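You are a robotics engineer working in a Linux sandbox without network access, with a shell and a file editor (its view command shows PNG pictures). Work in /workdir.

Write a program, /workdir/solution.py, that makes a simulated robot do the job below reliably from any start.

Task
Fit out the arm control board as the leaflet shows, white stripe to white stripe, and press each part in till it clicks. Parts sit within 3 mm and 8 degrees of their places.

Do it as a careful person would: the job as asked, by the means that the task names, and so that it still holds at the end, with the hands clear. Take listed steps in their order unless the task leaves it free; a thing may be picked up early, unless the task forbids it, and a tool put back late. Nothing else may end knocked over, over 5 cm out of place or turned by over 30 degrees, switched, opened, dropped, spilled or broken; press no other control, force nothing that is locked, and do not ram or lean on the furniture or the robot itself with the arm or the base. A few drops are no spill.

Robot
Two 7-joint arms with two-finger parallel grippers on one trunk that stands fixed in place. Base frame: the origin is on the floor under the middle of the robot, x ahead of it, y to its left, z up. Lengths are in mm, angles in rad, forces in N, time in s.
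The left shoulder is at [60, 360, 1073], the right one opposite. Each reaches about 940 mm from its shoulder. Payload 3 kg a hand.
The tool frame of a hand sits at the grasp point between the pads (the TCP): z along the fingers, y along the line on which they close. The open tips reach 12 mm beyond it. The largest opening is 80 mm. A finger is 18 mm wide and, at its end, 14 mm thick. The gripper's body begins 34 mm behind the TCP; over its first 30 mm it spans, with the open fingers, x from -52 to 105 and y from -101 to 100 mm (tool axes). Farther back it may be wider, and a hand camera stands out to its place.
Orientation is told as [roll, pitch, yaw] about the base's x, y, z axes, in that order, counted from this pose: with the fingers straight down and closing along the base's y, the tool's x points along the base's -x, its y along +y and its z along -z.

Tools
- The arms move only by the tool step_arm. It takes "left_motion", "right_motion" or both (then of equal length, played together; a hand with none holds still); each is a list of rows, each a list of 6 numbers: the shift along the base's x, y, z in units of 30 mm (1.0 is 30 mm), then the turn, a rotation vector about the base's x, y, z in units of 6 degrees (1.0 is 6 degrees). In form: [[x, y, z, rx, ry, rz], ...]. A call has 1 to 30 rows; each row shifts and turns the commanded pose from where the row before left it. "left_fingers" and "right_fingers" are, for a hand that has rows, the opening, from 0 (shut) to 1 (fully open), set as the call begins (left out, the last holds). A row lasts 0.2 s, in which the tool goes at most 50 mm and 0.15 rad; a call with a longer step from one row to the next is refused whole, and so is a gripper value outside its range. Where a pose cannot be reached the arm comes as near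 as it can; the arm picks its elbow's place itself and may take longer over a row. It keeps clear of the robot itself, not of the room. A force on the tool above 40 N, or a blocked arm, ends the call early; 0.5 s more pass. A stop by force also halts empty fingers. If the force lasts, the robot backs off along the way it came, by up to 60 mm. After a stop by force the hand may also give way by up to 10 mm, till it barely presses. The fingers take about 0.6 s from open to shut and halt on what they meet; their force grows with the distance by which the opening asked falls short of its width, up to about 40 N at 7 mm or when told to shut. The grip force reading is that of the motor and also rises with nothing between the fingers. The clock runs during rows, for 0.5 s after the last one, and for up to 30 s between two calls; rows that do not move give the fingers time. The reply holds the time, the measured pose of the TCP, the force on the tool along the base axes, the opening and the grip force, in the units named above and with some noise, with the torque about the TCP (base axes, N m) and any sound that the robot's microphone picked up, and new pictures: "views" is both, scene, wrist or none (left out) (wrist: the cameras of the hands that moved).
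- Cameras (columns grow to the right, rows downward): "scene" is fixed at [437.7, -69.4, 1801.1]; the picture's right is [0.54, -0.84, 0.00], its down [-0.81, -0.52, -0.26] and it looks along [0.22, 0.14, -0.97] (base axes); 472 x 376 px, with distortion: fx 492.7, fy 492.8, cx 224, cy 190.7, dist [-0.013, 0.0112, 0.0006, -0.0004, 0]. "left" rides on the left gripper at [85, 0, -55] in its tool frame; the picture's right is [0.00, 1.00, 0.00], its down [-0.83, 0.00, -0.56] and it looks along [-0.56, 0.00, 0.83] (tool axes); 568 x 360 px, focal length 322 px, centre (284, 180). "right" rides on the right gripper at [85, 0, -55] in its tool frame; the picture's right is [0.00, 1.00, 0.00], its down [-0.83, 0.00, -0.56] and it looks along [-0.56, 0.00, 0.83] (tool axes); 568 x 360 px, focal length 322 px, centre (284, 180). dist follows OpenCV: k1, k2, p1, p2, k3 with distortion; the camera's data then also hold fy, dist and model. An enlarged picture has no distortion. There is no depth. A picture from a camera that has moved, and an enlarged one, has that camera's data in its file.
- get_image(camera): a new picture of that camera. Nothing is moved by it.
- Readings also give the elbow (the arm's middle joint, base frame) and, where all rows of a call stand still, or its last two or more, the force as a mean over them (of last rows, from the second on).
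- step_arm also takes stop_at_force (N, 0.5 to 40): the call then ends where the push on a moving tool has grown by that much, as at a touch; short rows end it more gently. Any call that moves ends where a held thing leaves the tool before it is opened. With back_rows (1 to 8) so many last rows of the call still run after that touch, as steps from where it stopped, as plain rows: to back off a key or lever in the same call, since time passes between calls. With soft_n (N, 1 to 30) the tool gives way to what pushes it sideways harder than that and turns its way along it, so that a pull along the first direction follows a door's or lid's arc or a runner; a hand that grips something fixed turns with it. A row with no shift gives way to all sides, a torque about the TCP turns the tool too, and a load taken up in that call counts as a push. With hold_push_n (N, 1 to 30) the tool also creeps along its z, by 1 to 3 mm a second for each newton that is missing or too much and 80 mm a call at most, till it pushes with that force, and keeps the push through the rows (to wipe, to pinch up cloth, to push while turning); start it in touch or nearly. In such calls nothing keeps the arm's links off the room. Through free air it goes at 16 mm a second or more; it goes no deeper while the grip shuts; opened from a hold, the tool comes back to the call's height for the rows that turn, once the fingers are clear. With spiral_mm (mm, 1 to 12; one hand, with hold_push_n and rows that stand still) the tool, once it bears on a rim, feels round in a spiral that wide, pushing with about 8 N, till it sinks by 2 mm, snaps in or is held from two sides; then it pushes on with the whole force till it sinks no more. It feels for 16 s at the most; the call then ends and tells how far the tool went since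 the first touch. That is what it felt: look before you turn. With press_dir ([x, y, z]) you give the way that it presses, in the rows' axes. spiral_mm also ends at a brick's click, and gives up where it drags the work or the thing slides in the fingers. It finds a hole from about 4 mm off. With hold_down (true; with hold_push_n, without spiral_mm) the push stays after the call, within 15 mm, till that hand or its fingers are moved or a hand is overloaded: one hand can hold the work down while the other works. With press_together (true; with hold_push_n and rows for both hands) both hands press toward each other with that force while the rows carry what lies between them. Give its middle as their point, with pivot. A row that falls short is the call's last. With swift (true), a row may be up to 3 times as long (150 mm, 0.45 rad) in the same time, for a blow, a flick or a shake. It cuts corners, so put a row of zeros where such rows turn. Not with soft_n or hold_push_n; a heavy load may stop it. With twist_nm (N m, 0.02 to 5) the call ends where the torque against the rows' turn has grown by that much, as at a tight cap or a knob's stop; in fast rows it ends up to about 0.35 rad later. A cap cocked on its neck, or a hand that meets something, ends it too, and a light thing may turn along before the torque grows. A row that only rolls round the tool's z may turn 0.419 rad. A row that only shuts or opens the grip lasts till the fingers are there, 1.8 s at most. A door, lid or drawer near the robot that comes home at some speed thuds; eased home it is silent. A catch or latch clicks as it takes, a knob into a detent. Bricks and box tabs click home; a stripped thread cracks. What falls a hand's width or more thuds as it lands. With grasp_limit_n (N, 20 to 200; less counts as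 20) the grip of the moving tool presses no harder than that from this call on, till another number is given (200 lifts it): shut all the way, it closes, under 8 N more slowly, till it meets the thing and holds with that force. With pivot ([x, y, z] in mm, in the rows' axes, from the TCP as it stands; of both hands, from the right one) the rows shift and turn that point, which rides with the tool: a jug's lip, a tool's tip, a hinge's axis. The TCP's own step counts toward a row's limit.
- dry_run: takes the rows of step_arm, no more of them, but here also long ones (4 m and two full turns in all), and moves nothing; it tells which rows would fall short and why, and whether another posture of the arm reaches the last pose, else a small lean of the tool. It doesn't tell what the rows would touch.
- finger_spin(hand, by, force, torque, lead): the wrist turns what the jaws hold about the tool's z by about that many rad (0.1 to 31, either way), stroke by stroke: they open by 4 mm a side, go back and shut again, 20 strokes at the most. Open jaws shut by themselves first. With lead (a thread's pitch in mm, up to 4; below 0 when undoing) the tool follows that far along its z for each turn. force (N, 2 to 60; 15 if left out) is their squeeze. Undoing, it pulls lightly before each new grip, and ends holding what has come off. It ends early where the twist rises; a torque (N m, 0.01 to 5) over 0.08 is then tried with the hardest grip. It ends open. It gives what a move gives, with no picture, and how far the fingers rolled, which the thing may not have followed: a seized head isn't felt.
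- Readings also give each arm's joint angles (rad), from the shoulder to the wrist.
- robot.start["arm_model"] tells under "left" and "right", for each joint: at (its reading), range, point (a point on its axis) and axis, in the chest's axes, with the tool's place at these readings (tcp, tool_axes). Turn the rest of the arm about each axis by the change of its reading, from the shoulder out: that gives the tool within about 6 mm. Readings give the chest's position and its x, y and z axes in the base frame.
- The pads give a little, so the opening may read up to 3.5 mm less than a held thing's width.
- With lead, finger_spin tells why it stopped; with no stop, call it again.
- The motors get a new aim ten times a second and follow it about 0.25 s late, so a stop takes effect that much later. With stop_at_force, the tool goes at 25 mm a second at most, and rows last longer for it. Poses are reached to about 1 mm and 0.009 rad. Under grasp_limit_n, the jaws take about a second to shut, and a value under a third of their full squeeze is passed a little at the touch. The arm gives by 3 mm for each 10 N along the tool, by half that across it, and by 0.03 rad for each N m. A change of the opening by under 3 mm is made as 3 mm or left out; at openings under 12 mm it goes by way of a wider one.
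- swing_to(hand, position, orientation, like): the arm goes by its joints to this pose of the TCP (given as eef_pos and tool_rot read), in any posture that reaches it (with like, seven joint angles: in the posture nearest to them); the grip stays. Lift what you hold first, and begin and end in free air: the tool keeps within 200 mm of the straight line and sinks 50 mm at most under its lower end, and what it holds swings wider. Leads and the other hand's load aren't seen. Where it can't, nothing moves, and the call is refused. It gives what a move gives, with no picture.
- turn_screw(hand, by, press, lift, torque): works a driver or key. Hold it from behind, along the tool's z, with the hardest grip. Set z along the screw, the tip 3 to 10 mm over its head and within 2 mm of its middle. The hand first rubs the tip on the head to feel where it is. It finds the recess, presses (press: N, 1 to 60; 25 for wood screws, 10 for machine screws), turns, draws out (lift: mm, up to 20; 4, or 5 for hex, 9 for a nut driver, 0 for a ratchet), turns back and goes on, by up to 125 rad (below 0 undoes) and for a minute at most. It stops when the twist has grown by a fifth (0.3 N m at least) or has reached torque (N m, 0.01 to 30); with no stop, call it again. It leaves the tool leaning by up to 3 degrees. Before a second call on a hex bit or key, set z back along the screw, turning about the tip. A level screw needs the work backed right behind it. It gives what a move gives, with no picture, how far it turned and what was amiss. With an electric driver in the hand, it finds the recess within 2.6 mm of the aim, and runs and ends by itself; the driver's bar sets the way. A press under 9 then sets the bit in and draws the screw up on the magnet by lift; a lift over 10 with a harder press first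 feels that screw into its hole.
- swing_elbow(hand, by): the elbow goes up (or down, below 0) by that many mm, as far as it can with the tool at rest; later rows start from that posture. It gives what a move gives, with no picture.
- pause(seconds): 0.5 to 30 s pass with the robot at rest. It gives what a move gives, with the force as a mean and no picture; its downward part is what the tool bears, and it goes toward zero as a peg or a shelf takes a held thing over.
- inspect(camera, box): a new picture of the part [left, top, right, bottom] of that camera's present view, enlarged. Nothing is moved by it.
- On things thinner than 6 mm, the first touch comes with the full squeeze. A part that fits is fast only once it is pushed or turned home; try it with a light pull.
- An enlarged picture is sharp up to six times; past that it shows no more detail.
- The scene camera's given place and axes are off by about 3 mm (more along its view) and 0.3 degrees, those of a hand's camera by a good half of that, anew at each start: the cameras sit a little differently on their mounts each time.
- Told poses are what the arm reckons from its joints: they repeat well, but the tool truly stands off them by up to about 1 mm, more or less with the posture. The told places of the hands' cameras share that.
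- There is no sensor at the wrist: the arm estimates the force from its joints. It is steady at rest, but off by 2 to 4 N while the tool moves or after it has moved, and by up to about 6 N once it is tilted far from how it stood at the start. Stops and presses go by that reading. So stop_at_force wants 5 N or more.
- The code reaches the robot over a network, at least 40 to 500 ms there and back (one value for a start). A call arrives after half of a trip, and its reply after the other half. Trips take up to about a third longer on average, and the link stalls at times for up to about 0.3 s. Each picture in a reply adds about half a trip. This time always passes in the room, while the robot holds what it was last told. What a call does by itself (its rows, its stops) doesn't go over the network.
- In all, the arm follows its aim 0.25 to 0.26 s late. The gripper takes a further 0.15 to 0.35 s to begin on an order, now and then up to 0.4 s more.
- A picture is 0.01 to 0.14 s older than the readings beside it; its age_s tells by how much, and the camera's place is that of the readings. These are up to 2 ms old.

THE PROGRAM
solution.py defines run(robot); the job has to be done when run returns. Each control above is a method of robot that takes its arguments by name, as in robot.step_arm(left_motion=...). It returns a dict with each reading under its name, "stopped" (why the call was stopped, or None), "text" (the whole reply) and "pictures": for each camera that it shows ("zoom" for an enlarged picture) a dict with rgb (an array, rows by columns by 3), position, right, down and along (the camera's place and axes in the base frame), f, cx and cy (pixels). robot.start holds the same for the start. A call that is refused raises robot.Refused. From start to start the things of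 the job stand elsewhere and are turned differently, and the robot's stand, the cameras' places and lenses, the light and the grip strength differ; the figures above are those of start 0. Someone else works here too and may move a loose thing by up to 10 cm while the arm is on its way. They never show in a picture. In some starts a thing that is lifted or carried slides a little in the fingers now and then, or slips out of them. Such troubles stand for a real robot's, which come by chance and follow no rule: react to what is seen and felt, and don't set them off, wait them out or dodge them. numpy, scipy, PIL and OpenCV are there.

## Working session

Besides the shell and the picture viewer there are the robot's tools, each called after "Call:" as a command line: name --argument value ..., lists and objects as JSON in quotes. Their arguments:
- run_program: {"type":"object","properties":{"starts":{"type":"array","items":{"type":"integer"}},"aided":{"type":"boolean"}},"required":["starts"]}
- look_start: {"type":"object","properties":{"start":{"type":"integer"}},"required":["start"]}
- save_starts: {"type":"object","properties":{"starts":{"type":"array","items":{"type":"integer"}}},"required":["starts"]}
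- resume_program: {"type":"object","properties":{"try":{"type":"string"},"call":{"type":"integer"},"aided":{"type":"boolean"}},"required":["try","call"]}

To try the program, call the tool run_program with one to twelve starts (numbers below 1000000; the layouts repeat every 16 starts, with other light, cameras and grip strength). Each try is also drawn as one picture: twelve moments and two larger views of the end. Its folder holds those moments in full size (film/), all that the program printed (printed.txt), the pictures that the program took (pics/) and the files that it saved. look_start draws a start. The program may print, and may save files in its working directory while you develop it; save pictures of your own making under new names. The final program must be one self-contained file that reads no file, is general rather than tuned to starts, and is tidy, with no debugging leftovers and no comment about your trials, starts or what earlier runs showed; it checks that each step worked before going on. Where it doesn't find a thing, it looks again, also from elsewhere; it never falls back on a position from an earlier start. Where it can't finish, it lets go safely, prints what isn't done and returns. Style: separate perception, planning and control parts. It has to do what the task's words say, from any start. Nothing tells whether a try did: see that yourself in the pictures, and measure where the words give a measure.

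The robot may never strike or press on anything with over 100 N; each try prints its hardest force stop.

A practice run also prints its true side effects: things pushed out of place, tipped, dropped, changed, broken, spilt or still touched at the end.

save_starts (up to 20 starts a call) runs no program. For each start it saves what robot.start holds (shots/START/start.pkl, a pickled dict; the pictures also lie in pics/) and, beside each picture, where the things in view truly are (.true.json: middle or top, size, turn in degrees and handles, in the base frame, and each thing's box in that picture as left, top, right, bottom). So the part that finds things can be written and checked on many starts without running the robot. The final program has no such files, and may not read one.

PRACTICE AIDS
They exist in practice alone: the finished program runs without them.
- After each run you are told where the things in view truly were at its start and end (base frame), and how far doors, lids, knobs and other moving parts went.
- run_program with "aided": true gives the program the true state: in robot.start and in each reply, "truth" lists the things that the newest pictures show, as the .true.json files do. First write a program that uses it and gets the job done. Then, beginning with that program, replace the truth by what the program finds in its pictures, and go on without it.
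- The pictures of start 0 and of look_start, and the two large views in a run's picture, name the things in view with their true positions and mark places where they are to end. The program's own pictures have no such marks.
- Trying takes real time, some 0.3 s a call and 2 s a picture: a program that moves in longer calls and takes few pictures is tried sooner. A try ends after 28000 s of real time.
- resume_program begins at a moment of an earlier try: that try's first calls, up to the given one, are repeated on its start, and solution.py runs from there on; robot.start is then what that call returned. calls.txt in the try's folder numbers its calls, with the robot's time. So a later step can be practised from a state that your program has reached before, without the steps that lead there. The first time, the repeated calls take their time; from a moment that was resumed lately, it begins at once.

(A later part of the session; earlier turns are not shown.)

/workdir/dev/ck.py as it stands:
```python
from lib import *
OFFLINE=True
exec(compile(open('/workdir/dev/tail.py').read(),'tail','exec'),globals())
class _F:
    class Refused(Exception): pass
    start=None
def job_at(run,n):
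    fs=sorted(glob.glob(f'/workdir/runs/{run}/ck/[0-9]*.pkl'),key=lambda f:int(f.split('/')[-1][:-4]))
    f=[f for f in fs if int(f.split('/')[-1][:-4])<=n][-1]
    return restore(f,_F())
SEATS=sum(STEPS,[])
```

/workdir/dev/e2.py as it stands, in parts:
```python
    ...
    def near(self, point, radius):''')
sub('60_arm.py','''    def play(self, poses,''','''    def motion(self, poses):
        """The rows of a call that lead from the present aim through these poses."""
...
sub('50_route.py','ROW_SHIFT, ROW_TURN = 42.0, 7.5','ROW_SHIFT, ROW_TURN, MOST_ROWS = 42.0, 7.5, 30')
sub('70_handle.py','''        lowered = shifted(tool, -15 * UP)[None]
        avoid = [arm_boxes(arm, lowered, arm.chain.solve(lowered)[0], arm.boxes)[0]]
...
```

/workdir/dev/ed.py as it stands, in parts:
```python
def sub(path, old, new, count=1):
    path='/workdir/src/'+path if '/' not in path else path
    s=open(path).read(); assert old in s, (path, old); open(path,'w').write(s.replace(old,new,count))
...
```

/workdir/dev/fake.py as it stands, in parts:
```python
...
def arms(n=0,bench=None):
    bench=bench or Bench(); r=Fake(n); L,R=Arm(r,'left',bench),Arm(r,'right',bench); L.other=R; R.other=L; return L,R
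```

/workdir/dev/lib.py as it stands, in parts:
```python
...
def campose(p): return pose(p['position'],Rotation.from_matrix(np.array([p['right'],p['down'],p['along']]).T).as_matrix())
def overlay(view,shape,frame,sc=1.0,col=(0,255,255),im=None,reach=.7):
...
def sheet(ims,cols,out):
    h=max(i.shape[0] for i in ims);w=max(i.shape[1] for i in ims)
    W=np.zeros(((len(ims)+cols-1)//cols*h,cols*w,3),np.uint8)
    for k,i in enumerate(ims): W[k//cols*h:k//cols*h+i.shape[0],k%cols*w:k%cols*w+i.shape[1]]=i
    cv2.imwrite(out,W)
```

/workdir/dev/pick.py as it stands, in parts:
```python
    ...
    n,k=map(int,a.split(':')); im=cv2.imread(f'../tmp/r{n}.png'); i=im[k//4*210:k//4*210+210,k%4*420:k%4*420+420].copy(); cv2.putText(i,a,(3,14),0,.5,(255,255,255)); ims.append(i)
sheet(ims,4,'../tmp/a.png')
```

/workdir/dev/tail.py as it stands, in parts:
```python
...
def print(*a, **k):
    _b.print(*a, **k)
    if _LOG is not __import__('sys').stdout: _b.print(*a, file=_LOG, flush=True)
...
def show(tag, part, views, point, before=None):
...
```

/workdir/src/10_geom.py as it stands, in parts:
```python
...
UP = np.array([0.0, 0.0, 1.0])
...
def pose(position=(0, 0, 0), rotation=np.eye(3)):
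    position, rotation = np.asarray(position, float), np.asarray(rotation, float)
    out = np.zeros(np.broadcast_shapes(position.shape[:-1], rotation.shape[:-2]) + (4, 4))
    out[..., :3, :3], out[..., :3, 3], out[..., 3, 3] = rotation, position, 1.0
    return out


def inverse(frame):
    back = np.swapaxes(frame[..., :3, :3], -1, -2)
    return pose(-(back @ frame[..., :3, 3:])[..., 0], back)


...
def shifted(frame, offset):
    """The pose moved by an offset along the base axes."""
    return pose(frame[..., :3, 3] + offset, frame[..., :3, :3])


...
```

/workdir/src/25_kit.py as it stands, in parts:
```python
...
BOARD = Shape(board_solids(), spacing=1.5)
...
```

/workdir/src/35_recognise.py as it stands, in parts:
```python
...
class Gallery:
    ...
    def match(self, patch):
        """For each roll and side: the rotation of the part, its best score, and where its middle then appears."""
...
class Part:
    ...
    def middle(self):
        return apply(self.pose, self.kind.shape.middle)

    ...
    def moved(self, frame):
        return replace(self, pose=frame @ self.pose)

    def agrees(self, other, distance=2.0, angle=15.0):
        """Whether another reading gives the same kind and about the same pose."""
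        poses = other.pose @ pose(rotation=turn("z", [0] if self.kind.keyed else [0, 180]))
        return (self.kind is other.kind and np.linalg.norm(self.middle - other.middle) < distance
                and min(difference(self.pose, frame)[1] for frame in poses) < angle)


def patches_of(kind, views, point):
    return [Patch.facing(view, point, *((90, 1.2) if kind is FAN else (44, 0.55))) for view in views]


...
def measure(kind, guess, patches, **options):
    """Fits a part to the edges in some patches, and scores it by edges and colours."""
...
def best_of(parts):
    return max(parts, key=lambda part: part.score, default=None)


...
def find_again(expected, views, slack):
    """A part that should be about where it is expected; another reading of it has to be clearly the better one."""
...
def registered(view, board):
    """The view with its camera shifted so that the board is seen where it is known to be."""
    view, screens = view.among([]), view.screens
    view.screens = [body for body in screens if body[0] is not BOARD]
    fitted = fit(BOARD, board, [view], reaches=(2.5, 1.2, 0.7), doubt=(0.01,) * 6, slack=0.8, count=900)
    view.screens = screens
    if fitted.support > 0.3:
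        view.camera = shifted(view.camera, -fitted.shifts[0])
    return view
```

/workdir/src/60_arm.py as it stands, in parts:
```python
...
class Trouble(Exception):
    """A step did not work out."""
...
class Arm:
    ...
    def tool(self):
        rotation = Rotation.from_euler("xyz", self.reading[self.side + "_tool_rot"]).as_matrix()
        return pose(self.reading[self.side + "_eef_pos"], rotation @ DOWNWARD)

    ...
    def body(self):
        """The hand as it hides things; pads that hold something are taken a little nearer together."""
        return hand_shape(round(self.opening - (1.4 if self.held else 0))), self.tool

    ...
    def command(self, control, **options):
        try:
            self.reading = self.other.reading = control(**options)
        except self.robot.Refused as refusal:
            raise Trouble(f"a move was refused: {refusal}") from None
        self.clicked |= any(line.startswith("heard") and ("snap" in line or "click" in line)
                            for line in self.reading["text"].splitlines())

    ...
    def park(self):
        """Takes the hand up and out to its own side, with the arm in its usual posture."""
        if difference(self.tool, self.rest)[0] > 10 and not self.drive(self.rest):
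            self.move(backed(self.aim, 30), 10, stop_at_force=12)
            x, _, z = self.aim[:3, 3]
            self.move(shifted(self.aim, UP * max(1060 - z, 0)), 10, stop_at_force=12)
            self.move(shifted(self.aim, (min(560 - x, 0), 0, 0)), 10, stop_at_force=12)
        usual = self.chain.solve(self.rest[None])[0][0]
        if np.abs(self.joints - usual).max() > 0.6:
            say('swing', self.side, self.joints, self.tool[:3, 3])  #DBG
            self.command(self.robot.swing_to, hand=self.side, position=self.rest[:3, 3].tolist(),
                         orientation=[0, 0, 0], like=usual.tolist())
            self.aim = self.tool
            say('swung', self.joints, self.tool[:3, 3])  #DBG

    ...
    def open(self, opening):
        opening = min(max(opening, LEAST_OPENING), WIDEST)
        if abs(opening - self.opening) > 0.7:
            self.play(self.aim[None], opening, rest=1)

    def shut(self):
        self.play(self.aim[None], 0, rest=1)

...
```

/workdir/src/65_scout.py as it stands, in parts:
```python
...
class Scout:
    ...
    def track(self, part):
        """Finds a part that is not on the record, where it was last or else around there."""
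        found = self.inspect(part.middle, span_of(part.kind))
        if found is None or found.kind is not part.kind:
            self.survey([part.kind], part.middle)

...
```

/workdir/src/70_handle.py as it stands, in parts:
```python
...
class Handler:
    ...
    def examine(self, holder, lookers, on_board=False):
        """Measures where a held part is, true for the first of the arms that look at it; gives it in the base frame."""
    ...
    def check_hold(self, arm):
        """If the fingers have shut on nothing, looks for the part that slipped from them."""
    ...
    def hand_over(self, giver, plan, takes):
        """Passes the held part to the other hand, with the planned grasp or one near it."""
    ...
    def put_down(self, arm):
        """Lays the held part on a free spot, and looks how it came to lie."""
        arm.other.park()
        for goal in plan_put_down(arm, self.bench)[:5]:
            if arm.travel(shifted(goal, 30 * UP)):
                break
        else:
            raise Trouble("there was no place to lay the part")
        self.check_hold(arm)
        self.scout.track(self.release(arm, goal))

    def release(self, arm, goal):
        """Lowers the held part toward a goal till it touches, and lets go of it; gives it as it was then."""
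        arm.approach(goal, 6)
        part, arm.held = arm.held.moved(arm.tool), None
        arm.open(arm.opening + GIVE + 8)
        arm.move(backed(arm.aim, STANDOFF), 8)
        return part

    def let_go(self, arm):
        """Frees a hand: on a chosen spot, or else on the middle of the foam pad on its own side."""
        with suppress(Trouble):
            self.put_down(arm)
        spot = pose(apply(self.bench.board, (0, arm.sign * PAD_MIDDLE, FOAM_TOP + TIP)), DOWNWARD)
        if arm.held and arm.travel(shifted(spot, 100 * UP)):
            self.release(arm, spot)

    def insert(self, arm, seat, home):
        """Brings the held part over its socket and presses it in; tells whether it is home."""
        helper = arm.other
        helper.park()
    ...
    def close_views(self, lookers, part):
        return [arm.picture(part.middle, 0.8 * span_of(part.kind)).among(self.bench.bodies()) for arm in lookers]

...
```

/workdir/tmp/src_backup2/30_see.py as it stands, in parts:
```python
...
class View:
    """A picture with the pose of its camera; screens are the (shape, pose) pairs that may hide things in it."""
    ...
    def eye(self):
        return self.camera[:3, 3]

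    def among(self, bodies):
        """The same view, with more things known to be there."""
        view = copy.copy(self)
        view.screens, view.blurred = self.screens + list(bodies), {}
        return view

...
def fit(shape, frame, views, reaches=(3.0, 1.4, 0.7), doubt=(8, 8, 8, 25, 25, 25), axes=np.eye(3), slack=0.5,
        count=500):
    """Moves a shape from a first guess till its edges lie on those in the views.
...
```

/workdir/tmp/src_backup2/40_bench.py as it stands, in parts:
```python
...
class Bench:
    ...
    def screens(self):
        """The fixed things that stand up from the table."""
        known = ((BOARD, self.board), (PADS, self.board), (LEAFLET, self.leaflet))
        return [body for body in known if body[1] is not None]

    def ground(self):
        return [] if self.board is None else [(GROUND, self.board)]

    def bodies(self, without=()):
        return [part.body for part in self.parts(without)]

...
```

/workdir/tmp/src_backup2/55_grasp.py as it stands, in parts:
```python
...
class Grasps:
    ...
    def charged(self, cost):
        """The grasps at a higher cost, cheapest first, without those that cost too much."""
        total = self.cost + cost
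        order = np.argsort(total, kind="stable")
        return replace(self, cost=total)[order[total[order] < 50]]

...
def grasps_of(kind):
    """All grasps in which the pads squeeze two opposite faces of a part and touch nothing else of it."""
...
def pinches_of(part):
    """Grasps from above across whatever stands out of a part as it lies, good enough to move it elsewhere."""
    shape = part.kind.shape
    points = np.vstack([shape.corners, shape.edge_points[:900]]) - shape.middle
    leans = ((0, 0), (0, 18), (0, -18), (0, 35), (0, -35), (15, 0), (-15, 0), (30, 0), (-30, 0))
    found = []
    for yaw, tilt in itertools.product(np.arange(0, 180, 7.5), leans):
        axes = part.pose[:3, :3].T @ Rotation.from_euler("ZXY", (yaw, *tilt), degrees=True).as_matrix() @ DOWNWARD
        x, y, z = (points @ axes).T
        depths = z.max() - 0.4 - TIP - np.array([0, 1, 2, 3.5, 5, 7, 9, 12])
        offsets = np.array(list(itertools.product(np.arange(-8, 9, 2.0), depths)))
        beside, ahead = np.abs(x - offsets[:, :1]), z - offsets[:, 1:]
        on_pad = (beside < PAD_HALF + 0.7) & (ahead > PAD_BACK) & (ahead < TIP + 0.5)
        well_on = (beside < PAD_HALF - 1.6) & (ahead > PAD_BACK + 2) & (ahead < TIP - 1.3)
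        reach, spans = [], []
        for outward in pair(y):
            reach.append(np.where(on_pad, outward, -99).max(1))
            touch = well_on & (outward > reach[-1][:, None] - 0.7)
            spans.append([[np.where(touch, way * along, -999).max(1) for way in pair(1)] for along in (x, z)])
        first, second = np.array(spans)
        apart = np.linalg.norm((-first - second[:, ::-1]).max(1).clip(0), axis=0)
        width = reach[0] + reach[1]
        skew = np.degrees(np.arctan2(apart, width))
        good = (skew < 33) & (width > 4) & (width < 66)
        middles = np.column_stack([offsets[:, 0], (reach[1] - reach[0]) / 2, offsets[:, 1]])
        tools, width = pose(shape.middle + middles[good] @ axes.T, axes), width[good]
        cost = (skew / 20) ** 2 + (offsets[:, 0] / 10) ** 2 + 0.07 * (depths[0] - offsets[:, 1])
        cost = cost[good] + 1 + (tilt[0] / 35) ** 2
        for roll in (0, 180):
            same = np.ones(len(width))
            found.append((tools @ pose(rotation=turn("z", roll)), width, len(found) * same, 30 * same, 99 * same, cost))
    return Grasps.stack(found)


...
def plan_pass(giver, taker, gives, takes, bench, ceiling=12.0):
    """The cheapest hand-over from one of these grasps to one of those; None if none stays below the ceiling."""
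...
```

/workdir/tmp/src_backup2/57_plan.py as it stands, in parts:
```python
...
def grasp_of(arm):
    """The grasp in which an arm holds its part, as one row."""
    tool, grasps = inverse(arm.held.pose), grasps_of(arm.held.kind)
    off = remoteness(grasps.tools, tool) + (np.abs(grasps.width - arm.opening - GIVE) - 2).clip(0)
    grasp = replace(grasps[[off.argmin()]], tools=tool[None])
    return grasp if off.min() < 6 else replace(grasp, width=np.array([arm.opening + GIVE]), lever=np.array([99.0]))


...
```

View /workdir/tmp/a.png

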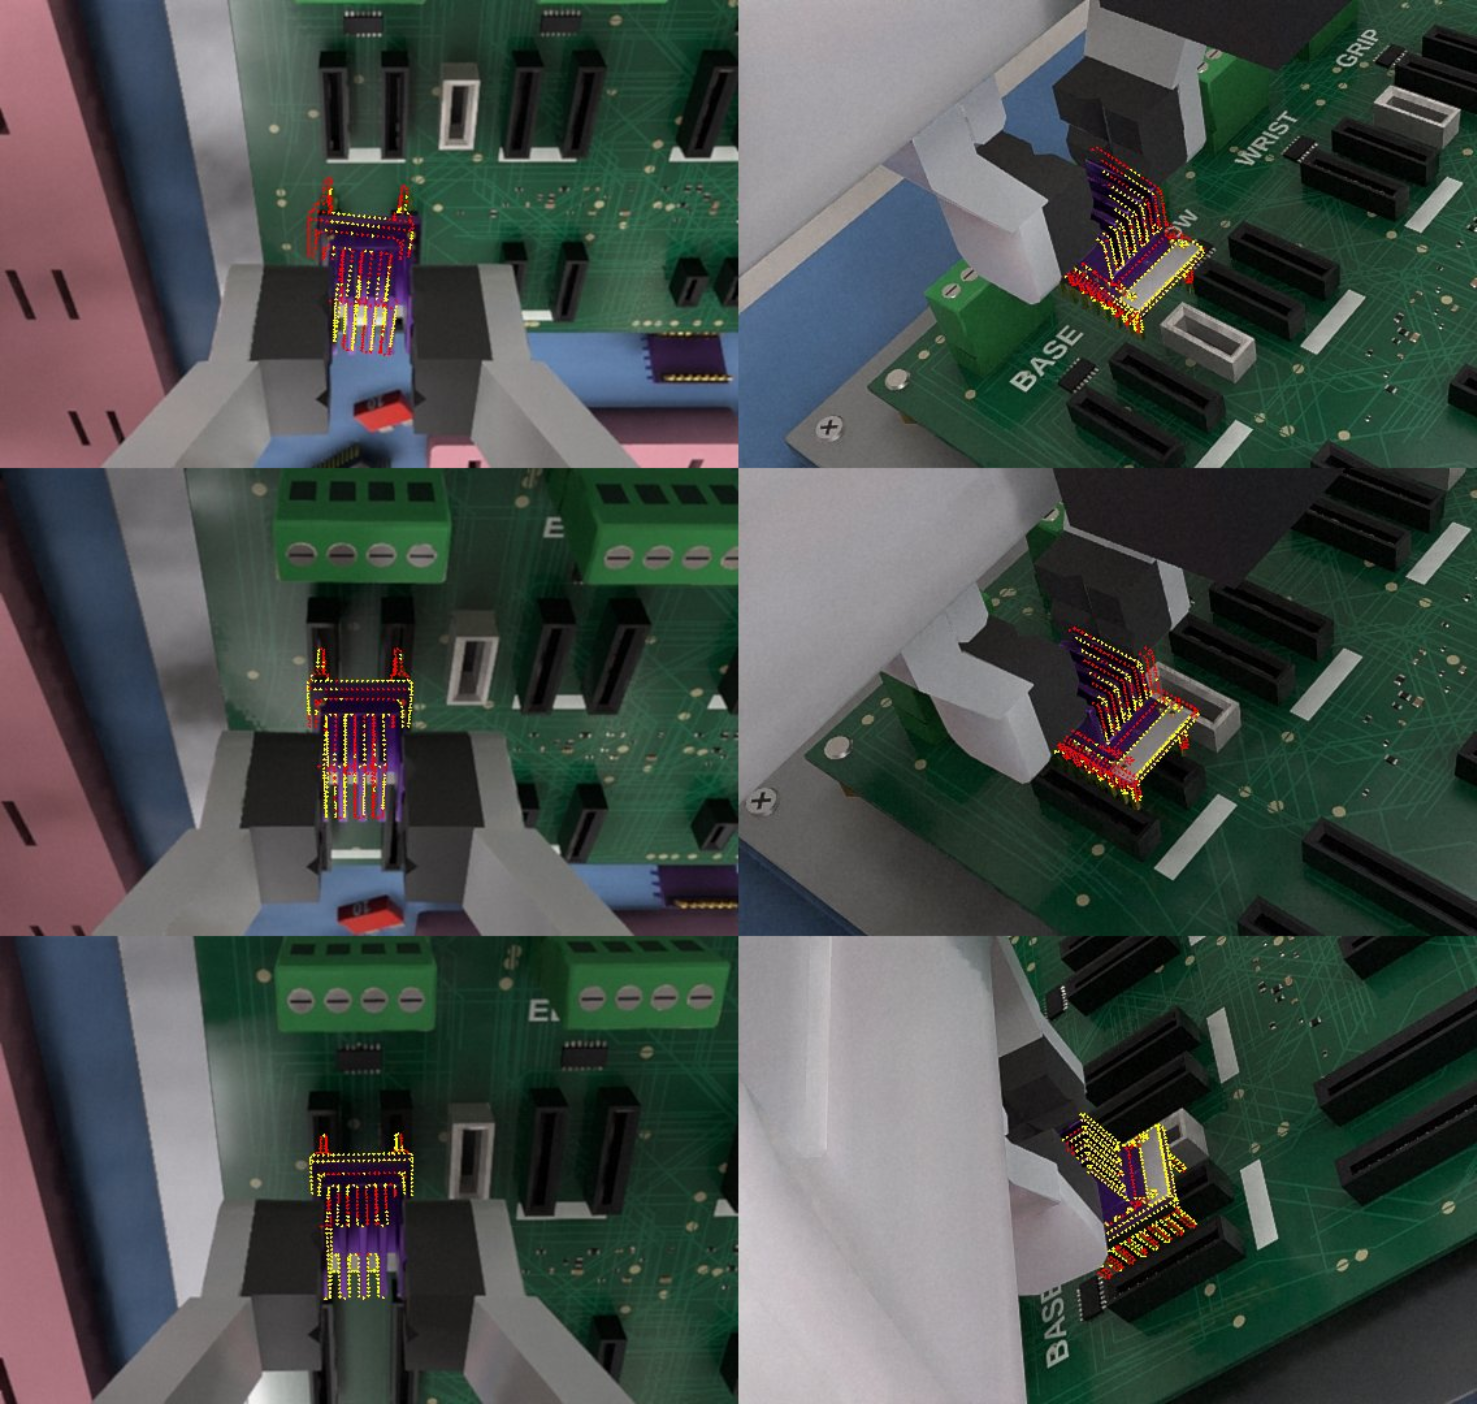

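```bash
cd /workdir/dev; cat lib.py | head -30; ls ../runs/024_start47/ck | grep -v '^v' | sort -n | tr '\n' ' '; cat > t47.py <<'E'
from ck import *
def ang(p): return np.degrees(np.arccos(p.pose[2,2].clip(-1,1)))
for run,a,b in (('024_start47',463,472),('024_start47',482,509)):
    j0=job_at(run,a); j1=job_at(run,b)
    arm0,arm1=j0.arms[1],j1.arms[1]
    views=arm1.held.views
    got=arm1.held
    print(len(views))
    if b==472:
        expected=arm0.held.moved(arm1.tool); kind=expected.kind
        patches=patches_of(kind,views,expected.middle)
        options=dict(doubt=(4,4,4,10,10,10),axes=patches[0].frame[:3,:3],slack=.2)
        print('exp',expected.middle,ang(expected))
        for r in ((4,2,1,.6),(2,1,.6),(1.3,.7,.6),(1,.6)):
            p=measure(kind,expected.pose,patches,reaches=r,**options); print(r,p.middle,ang(p),p.score,p.support)
        for r in ((4,2,1,.6),(2,1,.6)):
            p=measure(kind,expected.pose,patches,reaches=r,doubt=(4,.5,4,.5,10,.5),axes=arm1.tool[:3,:3],slack=.2); print('grip',r,p.middle,ang(p),p.score,p.support)
            p=measure(kind,p.pose,patches,reaches=(1,.6),**options); print('  then',r,p.middle,ang(p),p.score,p.support)
E
OPENBLAS_NUM_THREADS=1 python t47.py
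```

```text
import glob,pickle,time,sys,os
for _f in sorted(glob.glob('/workdir/src/*.py')):
    exec(compile(open(_f).read(),_f,'exec'),globals())
np.set_printoptions(precision=2,suppress=True,linewidth=170)
def campose(p): return pose(p['position'],Rotation.from_matrix(np.array([p['right'],p['down'],p['along']]).T).as_matrix())
def overlay(view,shape,frame,sc=1.0,col=(0,255,255),im=None,reach=.7):
    if im is None: im=cv2.resize(view.rgb[...,::-1].copy(),None,fx=sc,fy=sc,interpolation=cv2.INTER_CUBIC if sc>1 else cv2.INTER_AREA)
    s=Scan(view,shape,frame,reach,4000)
    if len(s.index):
        _,g,t=s.match(frame,np.zeros(3),1.5*s.step)
        for (u,v),w in zip((view.project(s.points)+.5)*sc,t):
            if 0<=u<im.shape[1] and 0<=v<im.shape[0]:
                cv2.circle(im,(int((u-.5)*16),int((v-.5)*16)),10,col if w>.4 else (0,0,255),-1,cv2.LINE_8,4)
    return im
def sheet(ims,cols,out):
    h=max(i.shape[0] for i in ims);w=max(i.shape[1] for i in ims)
    W=np.zeros(((len(ims)+cols-1)//cols*h,cols*w,3),np.uint8)
    for k,i in enumerate(ims): W[k//cols*h:k//cols*h+i.shape[0],k%cols*w:k%cols*w+i.shape[1]]=i
    cv2.imwrite(out,W)
153.pkl 167.pkl 182.pkl 211.pkl 227.pkl 239.pkl 266.pkl 284.pkl 294.pkl 307.pkl 317.pkl 343.pkl 358.pkl 369.pkl 382.pkl 398.pkl 407.pkl 436.pkl 450.pkl 463.pkl 472.pkl 482.pkl 509.pkl 516.pkl 543.pkl 558.pkl 574.pkl 604.pkl 615.pkl 629.pkl 644.pkl 671.pkl 702.pkl 717.pkl 733.pkl 759.pkl 771.pkl 796.pkl 803.pkl 831.pkl 844.pkl 871.pkl 885.pkl 899.pkl 924.pkl 937.pkl 954.pkl 966.pkl 982.pkl 1008.pkl 1023.pkl 1034.pkl 1047.pkl 1062.pkl 1072.pkl 1089.pkl 1098.pkl 1125.pkl 1134.pkl 1160.pkl 1175.pkl 1204.pkl 1214.pkl 1230.pkl [0 0s] restored /workdir/runs/024_start47/ck/463.pkl
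[0 0s] restored /workdir/runs/024_start47/ck/472.pkl
2
exp [658.6  62.3 810.9] 0.11807013724505251
(4, 2, 1, 0.6) [659.6  61.2 809.1] 16.068170706935067 1391.177172881126 0.42635699111979714
(2, 1, 0.6) [659.3  61.2 809.3] 13.656146980672785 1360.2263363535264 0.4220988026648975
(1.3, 0.7, 0.6) [659.2  62.1 809.3] 13.352676324024266 990.0442544951659 0.36390295779718806
(1, 0.6) [658.9  62.  809.5] 10.667541002530998 792.389242361779 0.33277409309673495
grip (4, 2, 1, 0.6) [659.4  61.3 809.3] 14.459308800103296 1387.390637923369 0.42898932489949015
  then (4, 2, 1, 0.6) [659.9  61.1 808.8] 18.839139085102875 1401.3772523564112 0.4296239595335219
grip (2, 1, 0.6) [659.2  61.3 809.5] 13.053908730696957 1339.150835778762 0.4184444228545007
  then (2, 1, 0.6) [659.7  61.1 809.1] 16.612400056198247 1352.3361117715035 0.4213607881509966
[0 1s] restored /workdir/runs/024_start47/ck/482.pkl
[0 1s] restored /workdir/runs/024_start47/ck/509.pkl
2
```

```bash
cd /workdir/dev; cat > t47.py <<'E'
from ck import *
def ang(p): return np.degrees(np.arccos(p.pose[2,2].clip(-1,1)))
for run,a,b in (('024_start47',463,472),):
    j0=job_at(run,a); j1=job_at(run,b)
    arm0,arm1=j0.arms[1],j1.arms[1]
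    views=arm1.held.views
    tool=views[0].camera@inverse(arm1.mount)
    print(tool[:3,3],arm1.tool[:3,3])
    tool=shifted(arm1.tool,UP*(810.2-arm1.held.moved(arm1.tool).middle[2]))
    views=[v.among([(arm1.body[0],tool)]+j1.bench.bodies()) for v in views]
    expected=arm0.held.moved(tool); kind=expected.kind
    patches=patches_of(kind,views,expected.middle)
    options=dict(doubt=(4,4,4,10,10,10),axes=patches[0].frame[:3,:3],slack=.2)
    print('exp',expected.middle,ang(expected), arm0.held.middle, tool[:3,:3])
    for r in ((4,2,1,.6),(2,1,.6),(1.3,.7,.6),(1,.6)):
        p=measure(kind,expected.pose,patches,reaches=r,**options); print(r,p.middle,ang(p),p.score,p.support)
    for r in ((4,2,1,.6),(2,1,.6)):
      for d in ((4,.5,4,.5,10,.5),(4,4,4,.5,.5,.5),(4,4,4,.1,.1,.1)):
        p=measure(kind,expected.pose,patches,reaches=r,doubt=d,axes=arm1.tool[:3,:3],slack=.2); print('grip',d,r,p.middle,ang(p),p.score,p.support)
        p=measure(kind,p.pose,patches,reaches=(1,.6),**options); print('  then',r,p.middle,ang(p),p.score,p.support)
    for sh in np.vstack([np.eye(3),-np.eye(3)])*1.5:
        p=measure(kind,shifted(expected.pose,sh),patches,reaches=(2,1,.6),**options); print(sh,p.middle,ang(p),p.score,p.support)
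E
OPENBLAS_NUM_THREADS=1 python t47.py
```

```text
[0 0s] restored /workdir/runs/024_start47/ck/463.pkl
[0 0s] restored /workdir/runs/024_start47/ck/472.pkl
[662.2  60.7 828.5] [662.4  62.  828.4]
exp [658.6  62.3 810.8] 0.11807013724505251 [-3.8 -0.3 17.5] [[ 1. -0. -0.]
 [-0. -1. -0.]
 [-0.  0. -1.]]
(4, 2, 1, 0.6) [659.7  61.2 809.1] 17.140705612716992 1522.5318388670403 0.47677409864947445
(2, 1, 0.6) [659.2  62.5 809.2] 11.204943007971323 1473.5229715335067 0.460445790225587
(1.3, 0.7, 0.6) [658.6  62.8 810.1] 11.752270542579568 1484.384495361526 0.45065648793086416
(1, 0.6) [658.8  62.2 809.9] 14.003051419557547 1236.2902296880152 0.3961921038255895
grip (4, 0.5, 4, 0.5, 10, 0.5) (4, 2, 1, 0.6) [659.3  61.4 809.4] 14.032098432944995 1495.0735423176975 0.4738567140306547
  then (4, 2, 1, 0.6) [659.9  61.1 808.9] 18.728576896898424 1548.0204918673844 0.4834925476124539
grip (4, 4, 4, 0.5, 0.5, 0.5) (4, 2, 1, 0.6) [657.9  61.9 809.9] 1.018675178725124 1503.511435792091 0.4487130004541706
  then (4, 2, 1, 0.6) [658.   61.2 810.2] 4.615351199437593 1515.3443504810184 0.4755801676847257
grip (4, 4, 4, 0.1, 0.1, 0.1) (4, 2, 1, 0.6) [657.9  61.9 809.9] 0.16279265986505378 1480.5083147276732 0.44651817937125643
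  then (4, 2, 1, 0.6) [658.   61.2 810.2] 4.101421268144777 1542.4707568843692 0.478908887888376
grip (4, 0.5, 4, 0.5, 10, 0.5) (2, 1, 0.6) [659.3  61.4 809.4] 14.06165593208261 1498.0109350630335 0.4750008857046647
  then (2, 1, 0.6) [659.9  61.1 808.9] 18.736567557799294 1544.8166176148773 0.4828480876386401
grip (4, 4, 4, 0.5, 0.5, 0.5) (2, 1, 0.6) [657.7  61.5 810.2] 0.6427940832361868 1511.0306522993426 0.46799452166085564
  then (2, 1, 0.6) [658.   61.2 810.2] 4.635915254314712 1527.7946589405483 0.4767855612023036
grip (4, 4, 4, 0.1, 0.1, 0.1) (2, 1, 0.6) [657.7  61.5 810.1] 0.1397523879551278 1506.1335287885654 0.46793892366168705
  then (2, 1, 0.6) [658.   61.2 810.2] 4.562383837003247 1533.6498790492028 0.4781321965017865
[1.5 0.  0. ] [659.3  62.5 809.1] 12.61487191845568 1321.2687867306267 0.4182956155802679
[0.  1.5 0. ] [657.7  63.9 810.3] 1.2814457137475372 1830.540641723114 0.5262759453941045
[0.  0.  1.5] [659.1  62.5 809.2] 10.93929301990468 1481.5679292953123 0.4615136722318104
[-1.5 -0.  -0. ] [659.   62.6 809.3] 10.771169289802891 1487.5987177571258 0.4608210099731649
[-0.  -1.5 -0. ] [658.   61.2 810.2] 4.4272023306929285 1532.9711562859738 0.4790754560825276
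[-0.  -0.  -1.5] [659.2  62.4 809. ] 11.815933368317001 1508.2200545868723 0.46778031517056184
```

```bash
cd /workdir/dev; cat > t47b.py <<'E'
from ck import *
def ang(p): return np.degrees(np.arccos(p.pose[2,2].clip(-1,1)))
run,a,b='024_start47',463,472
j0=job_at(run,a); j1=job_at(run,b)
arm0,arm1=j0.arms[1],j1.arms[1]
views=arm1.held.views
tool=shifted(arm1.tool,UP*(810.2-arm1.held.moved(arm1.tool).middle[2]))
print('cam shift own',views[0].eye-(tool@arm1.mount)[:3,3],'helper',views[1].eye-(j1.arms[0].tool@j1.arms[0].mount)[:3,3])
views=[v.among([(arm1.body[0],tool)]+j1.bench.bodies()) for v in views]
expected=arm0.held.moved(tool); kind=expected.kind
ims=[]
for v in views:
    w=v.among([]); w.screens=[s for s in v.screens if s[0] is not BOARD]
    for sh in [(0,0,0),(1.2,0,0),(-1.2,0,0),(0,1.2,0),(0,-1.2,0)]:
        w2=w.among([]); w2.camera=shifted(w.camera,np.array(sh))
        f=fit(BOARD,j1.bench.board,[w2],reaches=(2.5,1.2,.7),doubt=(.01,)*6,slack=.8,count=900); print(sh,np.array(sh)-f.shifts[0],f.support,f.asked)
    im=overlay(w,BOARD,j1.bench.board,1.6)
    P=patches_of(kind,[v],expected.middle)
    best=[]
    for sh in itertools.product((-1.5,0,1.5),(-1.5,0,1.5),(0,)):
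        p=measure(kind,shifted(expected.pose,np.array(sh)),P,reaches=(2,1,.6),doubt=(4,4,.25,2,2,2),axes=P[0].frame[:3,:3],slack=.1); best.append(p); print('   ',sh,p.middle,f'{ang(p):.1f} {p.score:.0f} {p.support:.2f}')
    ims.append(overlay(v,kind.shape,best_of(best).pose,1.6,(255,255,0),im))
sheet(ims,2,'../tmp/a.png')
E
OPENBLAS_NUM_THREADS=1 python t47b.py
```

```text
[0 0s] restored /workdir/runs/024_start47/ck/463.pkl
[0 0s] restored /workdir/runs/024_start47/ck/472.pkl
cam shift own [-0.1 -1.2 -0. ] helper [0.6 1.2 0.8]
(0, 0, 0) [-0.1 -0.  -0. ] 0.5636015269308116 1994.0013333333332
(1.2, 0, 0) [ 0.1 -0.   0.1] 0.5619775274597106 2020.9859999999999
(-1.2, 0, 0) [-0.3 -0.  -0.2] 0.5642790602834389 1963.7253333333333
(0, 1.2, 0) [-0.1 -0.  -0. ] 0.5737905983946275 1964.1626666666666
(0, -1.2, 0) [-0.1 -0.  -0. ] 0.5791869003639143 1956.7350000000001
    (-1.5, -1.5, 0) [657.4  60.8 810.4] 0.6 1030 0.60
    (-1.5, 0, 0) [657.4  60.8 810.4] 0.7 1025 0.60
    (-1.5, 1.5, 0) [657.4  63.7 810.5] 0.3 722 0.48
    (0, -1.5, 0) [658.3  60.8 811.2] 0.9 1015 0.59
    (0, 0, 0) [658.3  60.9 811.2] 0.9 1029 0.60
    (0, 1.5, 0) [658.3  63.6 811.2] 0.5 711 0.48
    (1.5, -1.5, 0) [659.2  60.8 811.9] 1.2 1011 0.58
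    (1.5, 0, 0) [659.4  62.7 811.7] 5.2 595 0.39
    (1.5, 1.5, 0) [659.2  63.6 811.9] 0.8 699 0.47
(0, 0, 0) [-0.2  0.7  0.4] 0.3502938396345168 1809.1249999999998
(1.2, 0, 0) [0.  0.5 0.1] 0.3451116383736458 1788.7466666666664
(-1.2, 0, 0) [-0.4  0.9  0.7] 0.3479218468740105 1850.5066666666667
(0, 1.2, 0) [-0.4  1.   0.7] 0.35269146024548714 1819.4210000000003
(0, -1.2, 0) [-0.9 -3.   1.6] 0.5997154125931797 1828.3200000000002
    (-1.5, -1.5, 0) [657.6  62.1 810.3] 2.6 572 0.40
    (-1.5, 0, 0) [657.8  64.3 810. ] 0.3 1156 0.58
    (-1.5, 1.5, 0) [657.5  64.6 810.5] 0.9 1160 0.58
    (0, -1.5, 0) [658.1  61.8 809.7] 2.5 566 0.40
    (0, 0, 0) [658.3  63.9 809.4] 0.9 1157 0.59
    (0, 1.5, 0) [657.9  64.3 809.9] 0.9 1157 0.58
    (1.5, -1.5, 0) [658.8  61.5 809.3] 1.9 229 0.23
    (1.5, 0, 0) [658.8  63.6 808.9] 1.4 882 0.46
    (1.5, 1.5, 0) [659.7  64.2 810.1] 0.4 416 0.30
```

View /workdir/tmp/a.png

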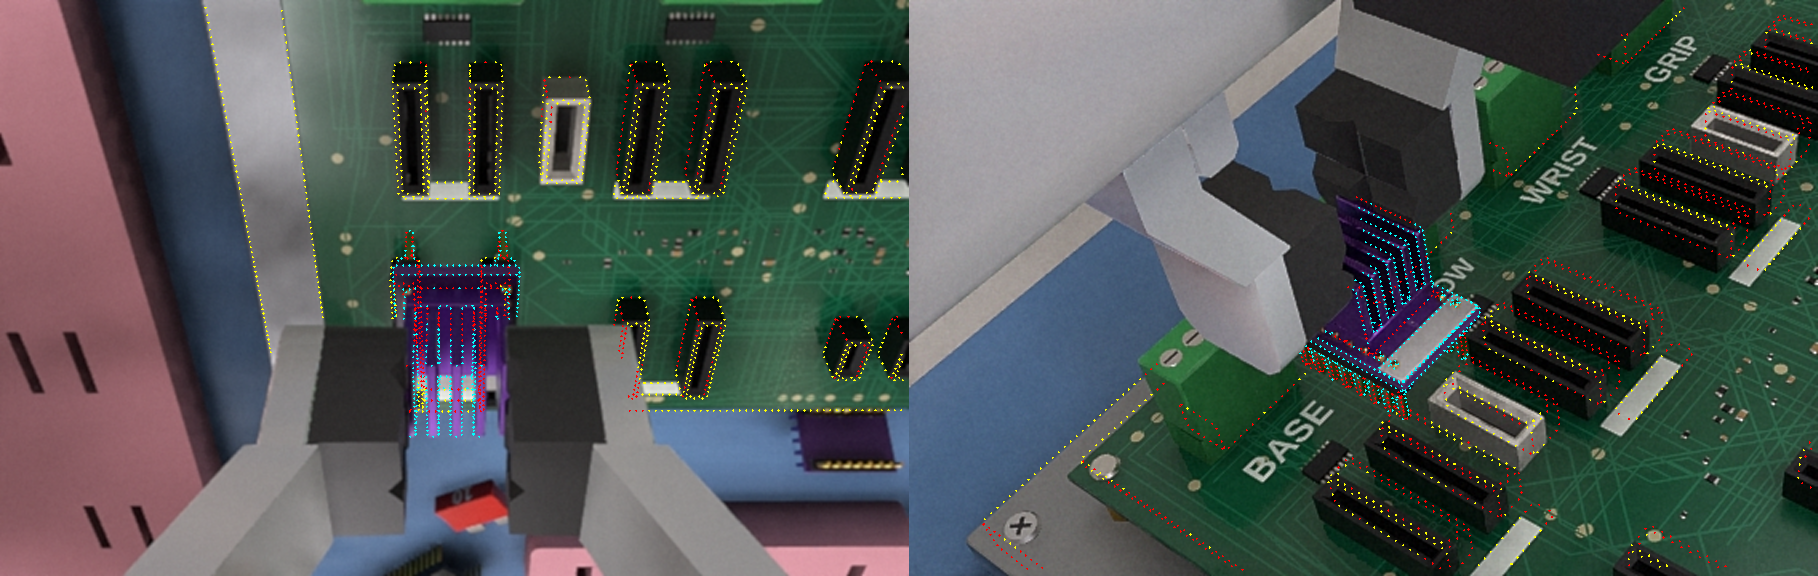

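```bash
cd /workdir/dev; ls ../runs/024_start47/pics | sed -n 100,112p; cat ../runs/024_start47/pics/$(ls ../runs/024_start47/pics | grep json | sed -n 60p); grep -c inspect ../runs/024_start47/calls.txt; ls ../runs/024_start47/pics | wc -l
```

```text
1062_zoom.png
106_zoom.json
106_zoom.png
1076_zoom.json
1076_zoom.png
107_zoom.json
107_zoom.png
1082_zoom.json
1082_zoom.png
108_zoom.json
108_zoom.png
1091_zoom.json
1091_zoom.png
{"position": [451.9, 145.6, 872.7], "right": [-0.4854, 0.8742, 0.0069], "down": [0.7326, 0.4024, 0.549], "along": [0.4772, 0.2716, -0.8358], "f": 536.2, "cx": 288.2, "cy": 133.4, "age_s": 0.036}245
510
```

```bash
cd /workdir/dev; cat > treg.py <<'E'
from ck import *
import re,json,io,contextlib
from multiprocessing import Pool
def cases(run):
    d=f'/workdir/runs/{run}'
    calls=[int(l.split()[0]) for l in open(d+'/calls.txt') if l.split()[-1] in('inspect','get_image')]
    pics=sorted((f for f in glob.glob(d+'/pics/*.json') if not f.split('/')[-1].startswith('000')),key=lambda f:int(f.split('/')[-1].split('_')[0]))
    assert len(calls)==len(pics),(len(calls),len(pics))
    pic=dict(zip(calls,pics)); side=None
    for l in open(d+'/log.txt'):
        m=re.match(r'\[(\d+) \S+ (\w+) (\w+)',l)
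        if not m: continue
        n=int(m[1])
        if m[2] in('PICK','PASS','PUT'): side=None
        if m[2]=='INSERT': side=m[3]; n0=n
        if m[2]=='examine' and side and m[3]=='2': yield n0,n,side,pic[n-1],pic[n]
def load(f):
    p=json.load(open(f)); p['rgb']=cv2.imread(f[:-5]+'.png')[...,::-1].copy(); return p
def views_of(run,c):
    n0,n,side,f1,f2=c
    with contextlib.redirect_stdout(io.StringIO()): j=job_at(run,n0)
    arm=j.arms[side=='right']; ps=[load(f1),load(f2)]; arms=[arm,arm.other]
    tools=[campose(p)@inverse(a.told_mount) for p,a in zip(ps,arms)]
    bodies=[(a.body[0],t) for a,t in zip(arms,tools)]
    return j,arm,tools,[View(p,t@a.mount,a.gains,bodies+j.bench.screens()+j.bench.bodies(),j.bench.ground()) for p,t,a in zip(ps,tools,arms)]
def one(run):
    out=[]
    for c in cases(run):
        j,arm,tools,views=views_of(run,c)
        for k,v in enumerate(views):
            v.screens=[b for b in v.screens if b[0] is not BOARD]; r=[]
            for nudge in 2.2*np.array([(0,0,0),(1,0,0),(-1,0,0),(0,1,0),(0,-1,0)])@v.camera[:3,:3].T:
                f=fit(BOARD,shifted(j.bench.board,nudge),[v],reaches=(2.5,1.2,.7),doubt=(.01,)*6,slack=.8,count=900); r.append((f.support,*((nudge+f.shifts[0])@v.camera[:3,:3])))
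            f=fit(BOARD,j.bench.board,[v],reaches=(5,2.5,1.2,.7),doubt=(.01,)*6,slack=.8,count=900); r.append((f.support,*(f.shifts[0]@v.camera[:3,:3])))
            out.append((run,c[1],k,np.array(r)))
    return out
if __name__=='__main__':
    runs=[r.split('/')[-1] for r in sorted(glob.glob('/workdir/runs/024*'))]
    with Pool(os.cpu_count()) as P: R=sum(P.map(one,runs,1),[])
    pickle.dump(R,open('../tmp/reg.pkl','wb'))
E
nproc; time OPENBLAS_NUM_THREADS=1 timeout 570 python treg.py 2>&1 | grep -v restored | tail
```

```text
2
real	2m25.110s
user	4m44.094s
sys	0m1.057s
```

```bash
cd /workdir/dev; python - <<'E'
import pickle,numpy as np
np.set_printoptions(precision=2,suppress=True,linewidth=170)
R=pickle.load(open('../tmp/reg.pkl','rb'))
for k in (0,1):
    A=np.array([r[3] for r in R if r[2]==k]); best=A[:,:5,0].max(1); B=A[np.arange(len(A)),A[:,:5,0].argmax(1)]
    print(k,len(A),'best support pct',np.percentile(best,[0,1,5,25,50,95]),'shift pct',np.percentile(np.linalg.norm(B[:,1:3],axis=1),[50,90,99,100]))
    for col in (0,5):
        d=np.linalg.norm(A[:,col,1:3]-B[:,1:3],axis=1); print('  col',col,'off>0.5',(d>.5).sum(),'off>1',(d>1).sum())
for run,n,k,A in R:
    b=A[A[:5,0].argmax()]
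    if np.linalg.norm(A[0,1:3]-b[1:3])>.7 or np.linalg.norm(A[5,1:3]-b[1:3])>.7: print(run,n,k,'first',A[0],'best',b,'wide',A[5])
E
```

```text
0 385 best support pct [0.4  0.43 0.47 0.54 0.59 0.71] shift pct [0.68 1.4  1.87 2.1 ]
  col 0 off>0.5 1 off>1 0
  col 5 off>0.5 1 off>1 0
1 385 best support pct [0.35 0.43 0.49 0.56 0.61 0.71] shift pct [1.08 2.4  3.27 3.71]
  col 0 off>0.5 18 off>1 18
  col 5 off>0.5 0 off>1 0
024_start47 248 1 first [ 0.42 -0.05  1.75 -0.38] best [ 0.61 -0.9   3.27 -0.6 ] wide [ 0.61 -0.89  3.22 -0.52]
024_start47 256 1 first [ 0.43  0.08  1.6  -0.14] best [ 0.61 -0.76  3.06 -0.29] wide [ 0.61 -0.75  3.02 -0.3 ]
024_start47 316 1 first [ 0.41 -0.08 -0.78  1.42] best [ 0.66 -2.13  1.59  0.4 ] wide [ 0.66 -2.08  1.59  0.5 ]
024_start47 325 1 first [ 0.41  0.03 -0.57  1.4 ] best [ 0.66 -1.94  1.81  0.76] wide [ 0.66 -1.94  1.79  0.78]
024_start47 329 1 first [ 0.37  0.35 -0.84  1.12] best [ 0.65 -1.93  1.74  0.33] wide [ 0.65 -1.89  1.75  0.39]
024_start47 406 1 first [ 0.42  0.03 -0.72  1.32] best [ 0.66 -2.1   1.75  0.74] wide [ 0.66 -2.09  1.72  0.78]
024_start47 415 1 first [ 0.42  0.16 -0.67  1.59] best [ 0.66 -1.95  1.81  0.91] wide [ 0.66 -1.94  1.8   0.85]
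024_start47 423 1 first [ 0.44 -0.66  0.28  1.1 ] best [ 0.64 -1.82  1.63  0.42] wide [ 0.63 -1.82  1.61  0.37]
024_start47 471 1 first [ 0.35  0.62 -0.61  0.62] best [ 0.6  -1.8   2.    0.88] wide [ 0.6  -1.74  2.    0.96]
024_start47 491 1 first [ 0.35  0.98 -0.56  0.68] best [ 0.61 -1.46  2.2   1.04] wide [ 0.61 -1.45  2.16  1.09]
024_start47 499 1 first [ 0.29  0.32 -0.01 -0.35] best [ 0.58 -1.26  2.19  1.24] wide [ 0.58 -1.27  2.17  1.22]
024_start47 1071 1 first [ 0.52  1.79  0.75 -0.2 ] best [ 0.7  -2.07  3.08 -0.11] wide [ 0.7  -2.07  3.06 -0.09]
024_start47 1080 1 first [ 0.33 -0.2  -1.18  0.12] best [ 0.64 -0.08  3.26 -0.39] wide [ 0.63 -0.09  3.23 -0.38]
024_start47 1088 1 first [ 0.26  0.02 -0.09 -0.49] best [ 0.6   0.    3.27 -0.67] wide [ 0.6  -0.01  3.23 -0.63]
024_start48 318 1 first [ 0.42 -0.97 -0.46  1.28] best [ 0.63 -1.24  2.58  0.01] wide [ 0.63 -1.24  2.54  0.04]
024_start48 325 1 first [ 0.41 -0.95 -0.46  1.43] best [ 0.67 -1.19  2.54  0.11] wide [ 0.67 -1.19  2.51  0.1 ]
024_start48 845 1 first [ 0.38 -1.08 -0.12  1.17] best [ 0.6  -1.94  1.96  0.11] wide [ 0.6  -1.92  1.95  0.06]
024_start53 685 1 first [0.4  1.02 0.63 0.91] best [ 0.49 -0.22  1.97  0.29] wide [ 0.49 -0.19  1.9   0.27]
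```

```bash
cd /workdir; rm -rf tmp/src_backup3; cp -r src tmp/src_backup3; cd dev; python - <<'E'
from ed import *
sub('35_recognise.py',"reaches=(2.5, 1.2, 0.7), doubt=(0.01,) * 6","reaches=(5.5, 2.5, 1.2, 0.7), doubt=(0.01,) * 6")
sub('55_grasp.py','''    """Grasps from above across whatever stands out of a part as it lies, good enough to move it elsewhere."""
    shape = part.kind.shape
    points = np.vstack([shape.corners, shape.edge_points[:900]]) - shape.middle
''','''    """Grasps from above across whatever stands out of a part as it lies, good enough to move it elsewhere.

    Thin pins would dig into a pad, so a grasp that bears on them is a last resort.
    """
    shape = part.kind.shape
    points = np.vstack([shape.corners, shape.edge_points[:900]])
    points, on_pin = points - shape.middle, (points[:, 2] < -1) & (GOLD in shape.colours)
''')
sub('55_grasp.py','''        reach, spans = [], []
''','''        reach, spans, pricks = [], [], False
''')
sub('55_grasp.py','''            touch = well_on & (outward > reach[-1][:, None] - 0.7)
''','''            touch = well_on & (outward > reach[-1][:, None] - 0.7)
            pricks |= (on_pad & on_pin & (outward > reach[-1][:, None] - 1.5)).any(1)
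''')
sub('55_grasp.py','''        cost = cost[good] + 1 + (tilt[0] / 35) ** 2
''','''        cost = cost[good] + 1 + (tilt[0] / 35) ** 2 + 10 * pricks[good]
''')
sub('60_arm.py','''            self.command(self.robot.swing_to, hand=self.side, position=self.rest[:3, 3].tolist(),
                         orientation=[0, 0, 0], like=usual.tolist())
''','''            with suppress(Trouble):
                self.command(self.robot.swing_to, hand=self.side, position=self.rest[:3, 3].tolist(),
                             orientation=[0, 0, 0], like=usual.tolist())
''')
sub('70_handle.py','''        self.check_hold(arm)
        self.scout.track(self.release(arm, goal))
''','''        self.check_hold(arm)
        held = arm.held
        laid, carried = self.release(arm, goal), held.moved(arm.tool)
        seen = find_again(carried, self.close_views([arm], carried), 0.1)
        show('clings', seen, seen.views, carried.middle, carried)  #DBG
        if seen.plausible and seen.agrees(carried, 10, 30):
            arm.held = held
            self.pull_off(arm)
        else:
            self.scout.track(laid)

    def pull_off(self, arm):
        """Has the other hand take a part that clings to an opened finger."""
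        arm.shut()
        self.examine(arm, [arm])
        takes = grasps_of(arm.held.kind)
        takes = takes.charged(22 / takes.area)
        plan = plan_pass(arm, arm.other, grasp_of(arm), takes, self.bench)
        if plan is None:
            raise Trouble("the part clings to a finger")
        self.hand_over(arm, plan, takes)
''')
E
cd ..; ls runs/024_start46/ck | grep -v '^v' | sort -n | tr '\n' ' '; python dev/build.py dev runs/024_start46/ck/532.pkl; cat dev/build.py; sed -n 530,534p runs/024_start46/calls.txt
```

```text
150.pkl 163.pkl 176.pkl 198.pkl 213.pkl 226.pkl 255.pkl 274.pkl 283.pkl 298.pkl 328.pkl 341.pkl 352.pkl 362.pkl 378.pkl 406.pkl 420.pkl 436.pkl 464.pkl 476.pkl 492.pkl 519.pkl 532.pkl 761.pkl 815.pkl 827.pkl 841.pkl 854.pkl 870.pkl 884.pkl 897.pkl 910.pkl 936.pkl 2541 lines
import sys,glob
src=''.join(open(f).read() for f in sorted(glob.glob('/workdir/src/*.py')))
if sys.argv[1]=='final':
    src=''.join(l for l in src.splitlines(True) if '#DBG' not in l)
else:
    resume=next((a for a in sys.argv[2:] if a.endswith('.pkl')),None)
    src+=open('/workdir/dev/tail.py').read()+f'\nRESUME={resume and "/workdir/"+resume!r}\n'+''.join(open('/workdir/dev/'+a).read() for a in sys.argv[2:] if a.endswith('.py'))
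compile(src,'solution.py','exec'); open('/workdir/solution.py','w').write(src); print(len(src.splitlines()),'lines')
530 1008.9 s step_arm
531 1012.1 s step_arm
532 1012.5 s inspect
533 1013.8 s dry_run
534 1016.1 s step_arm
```

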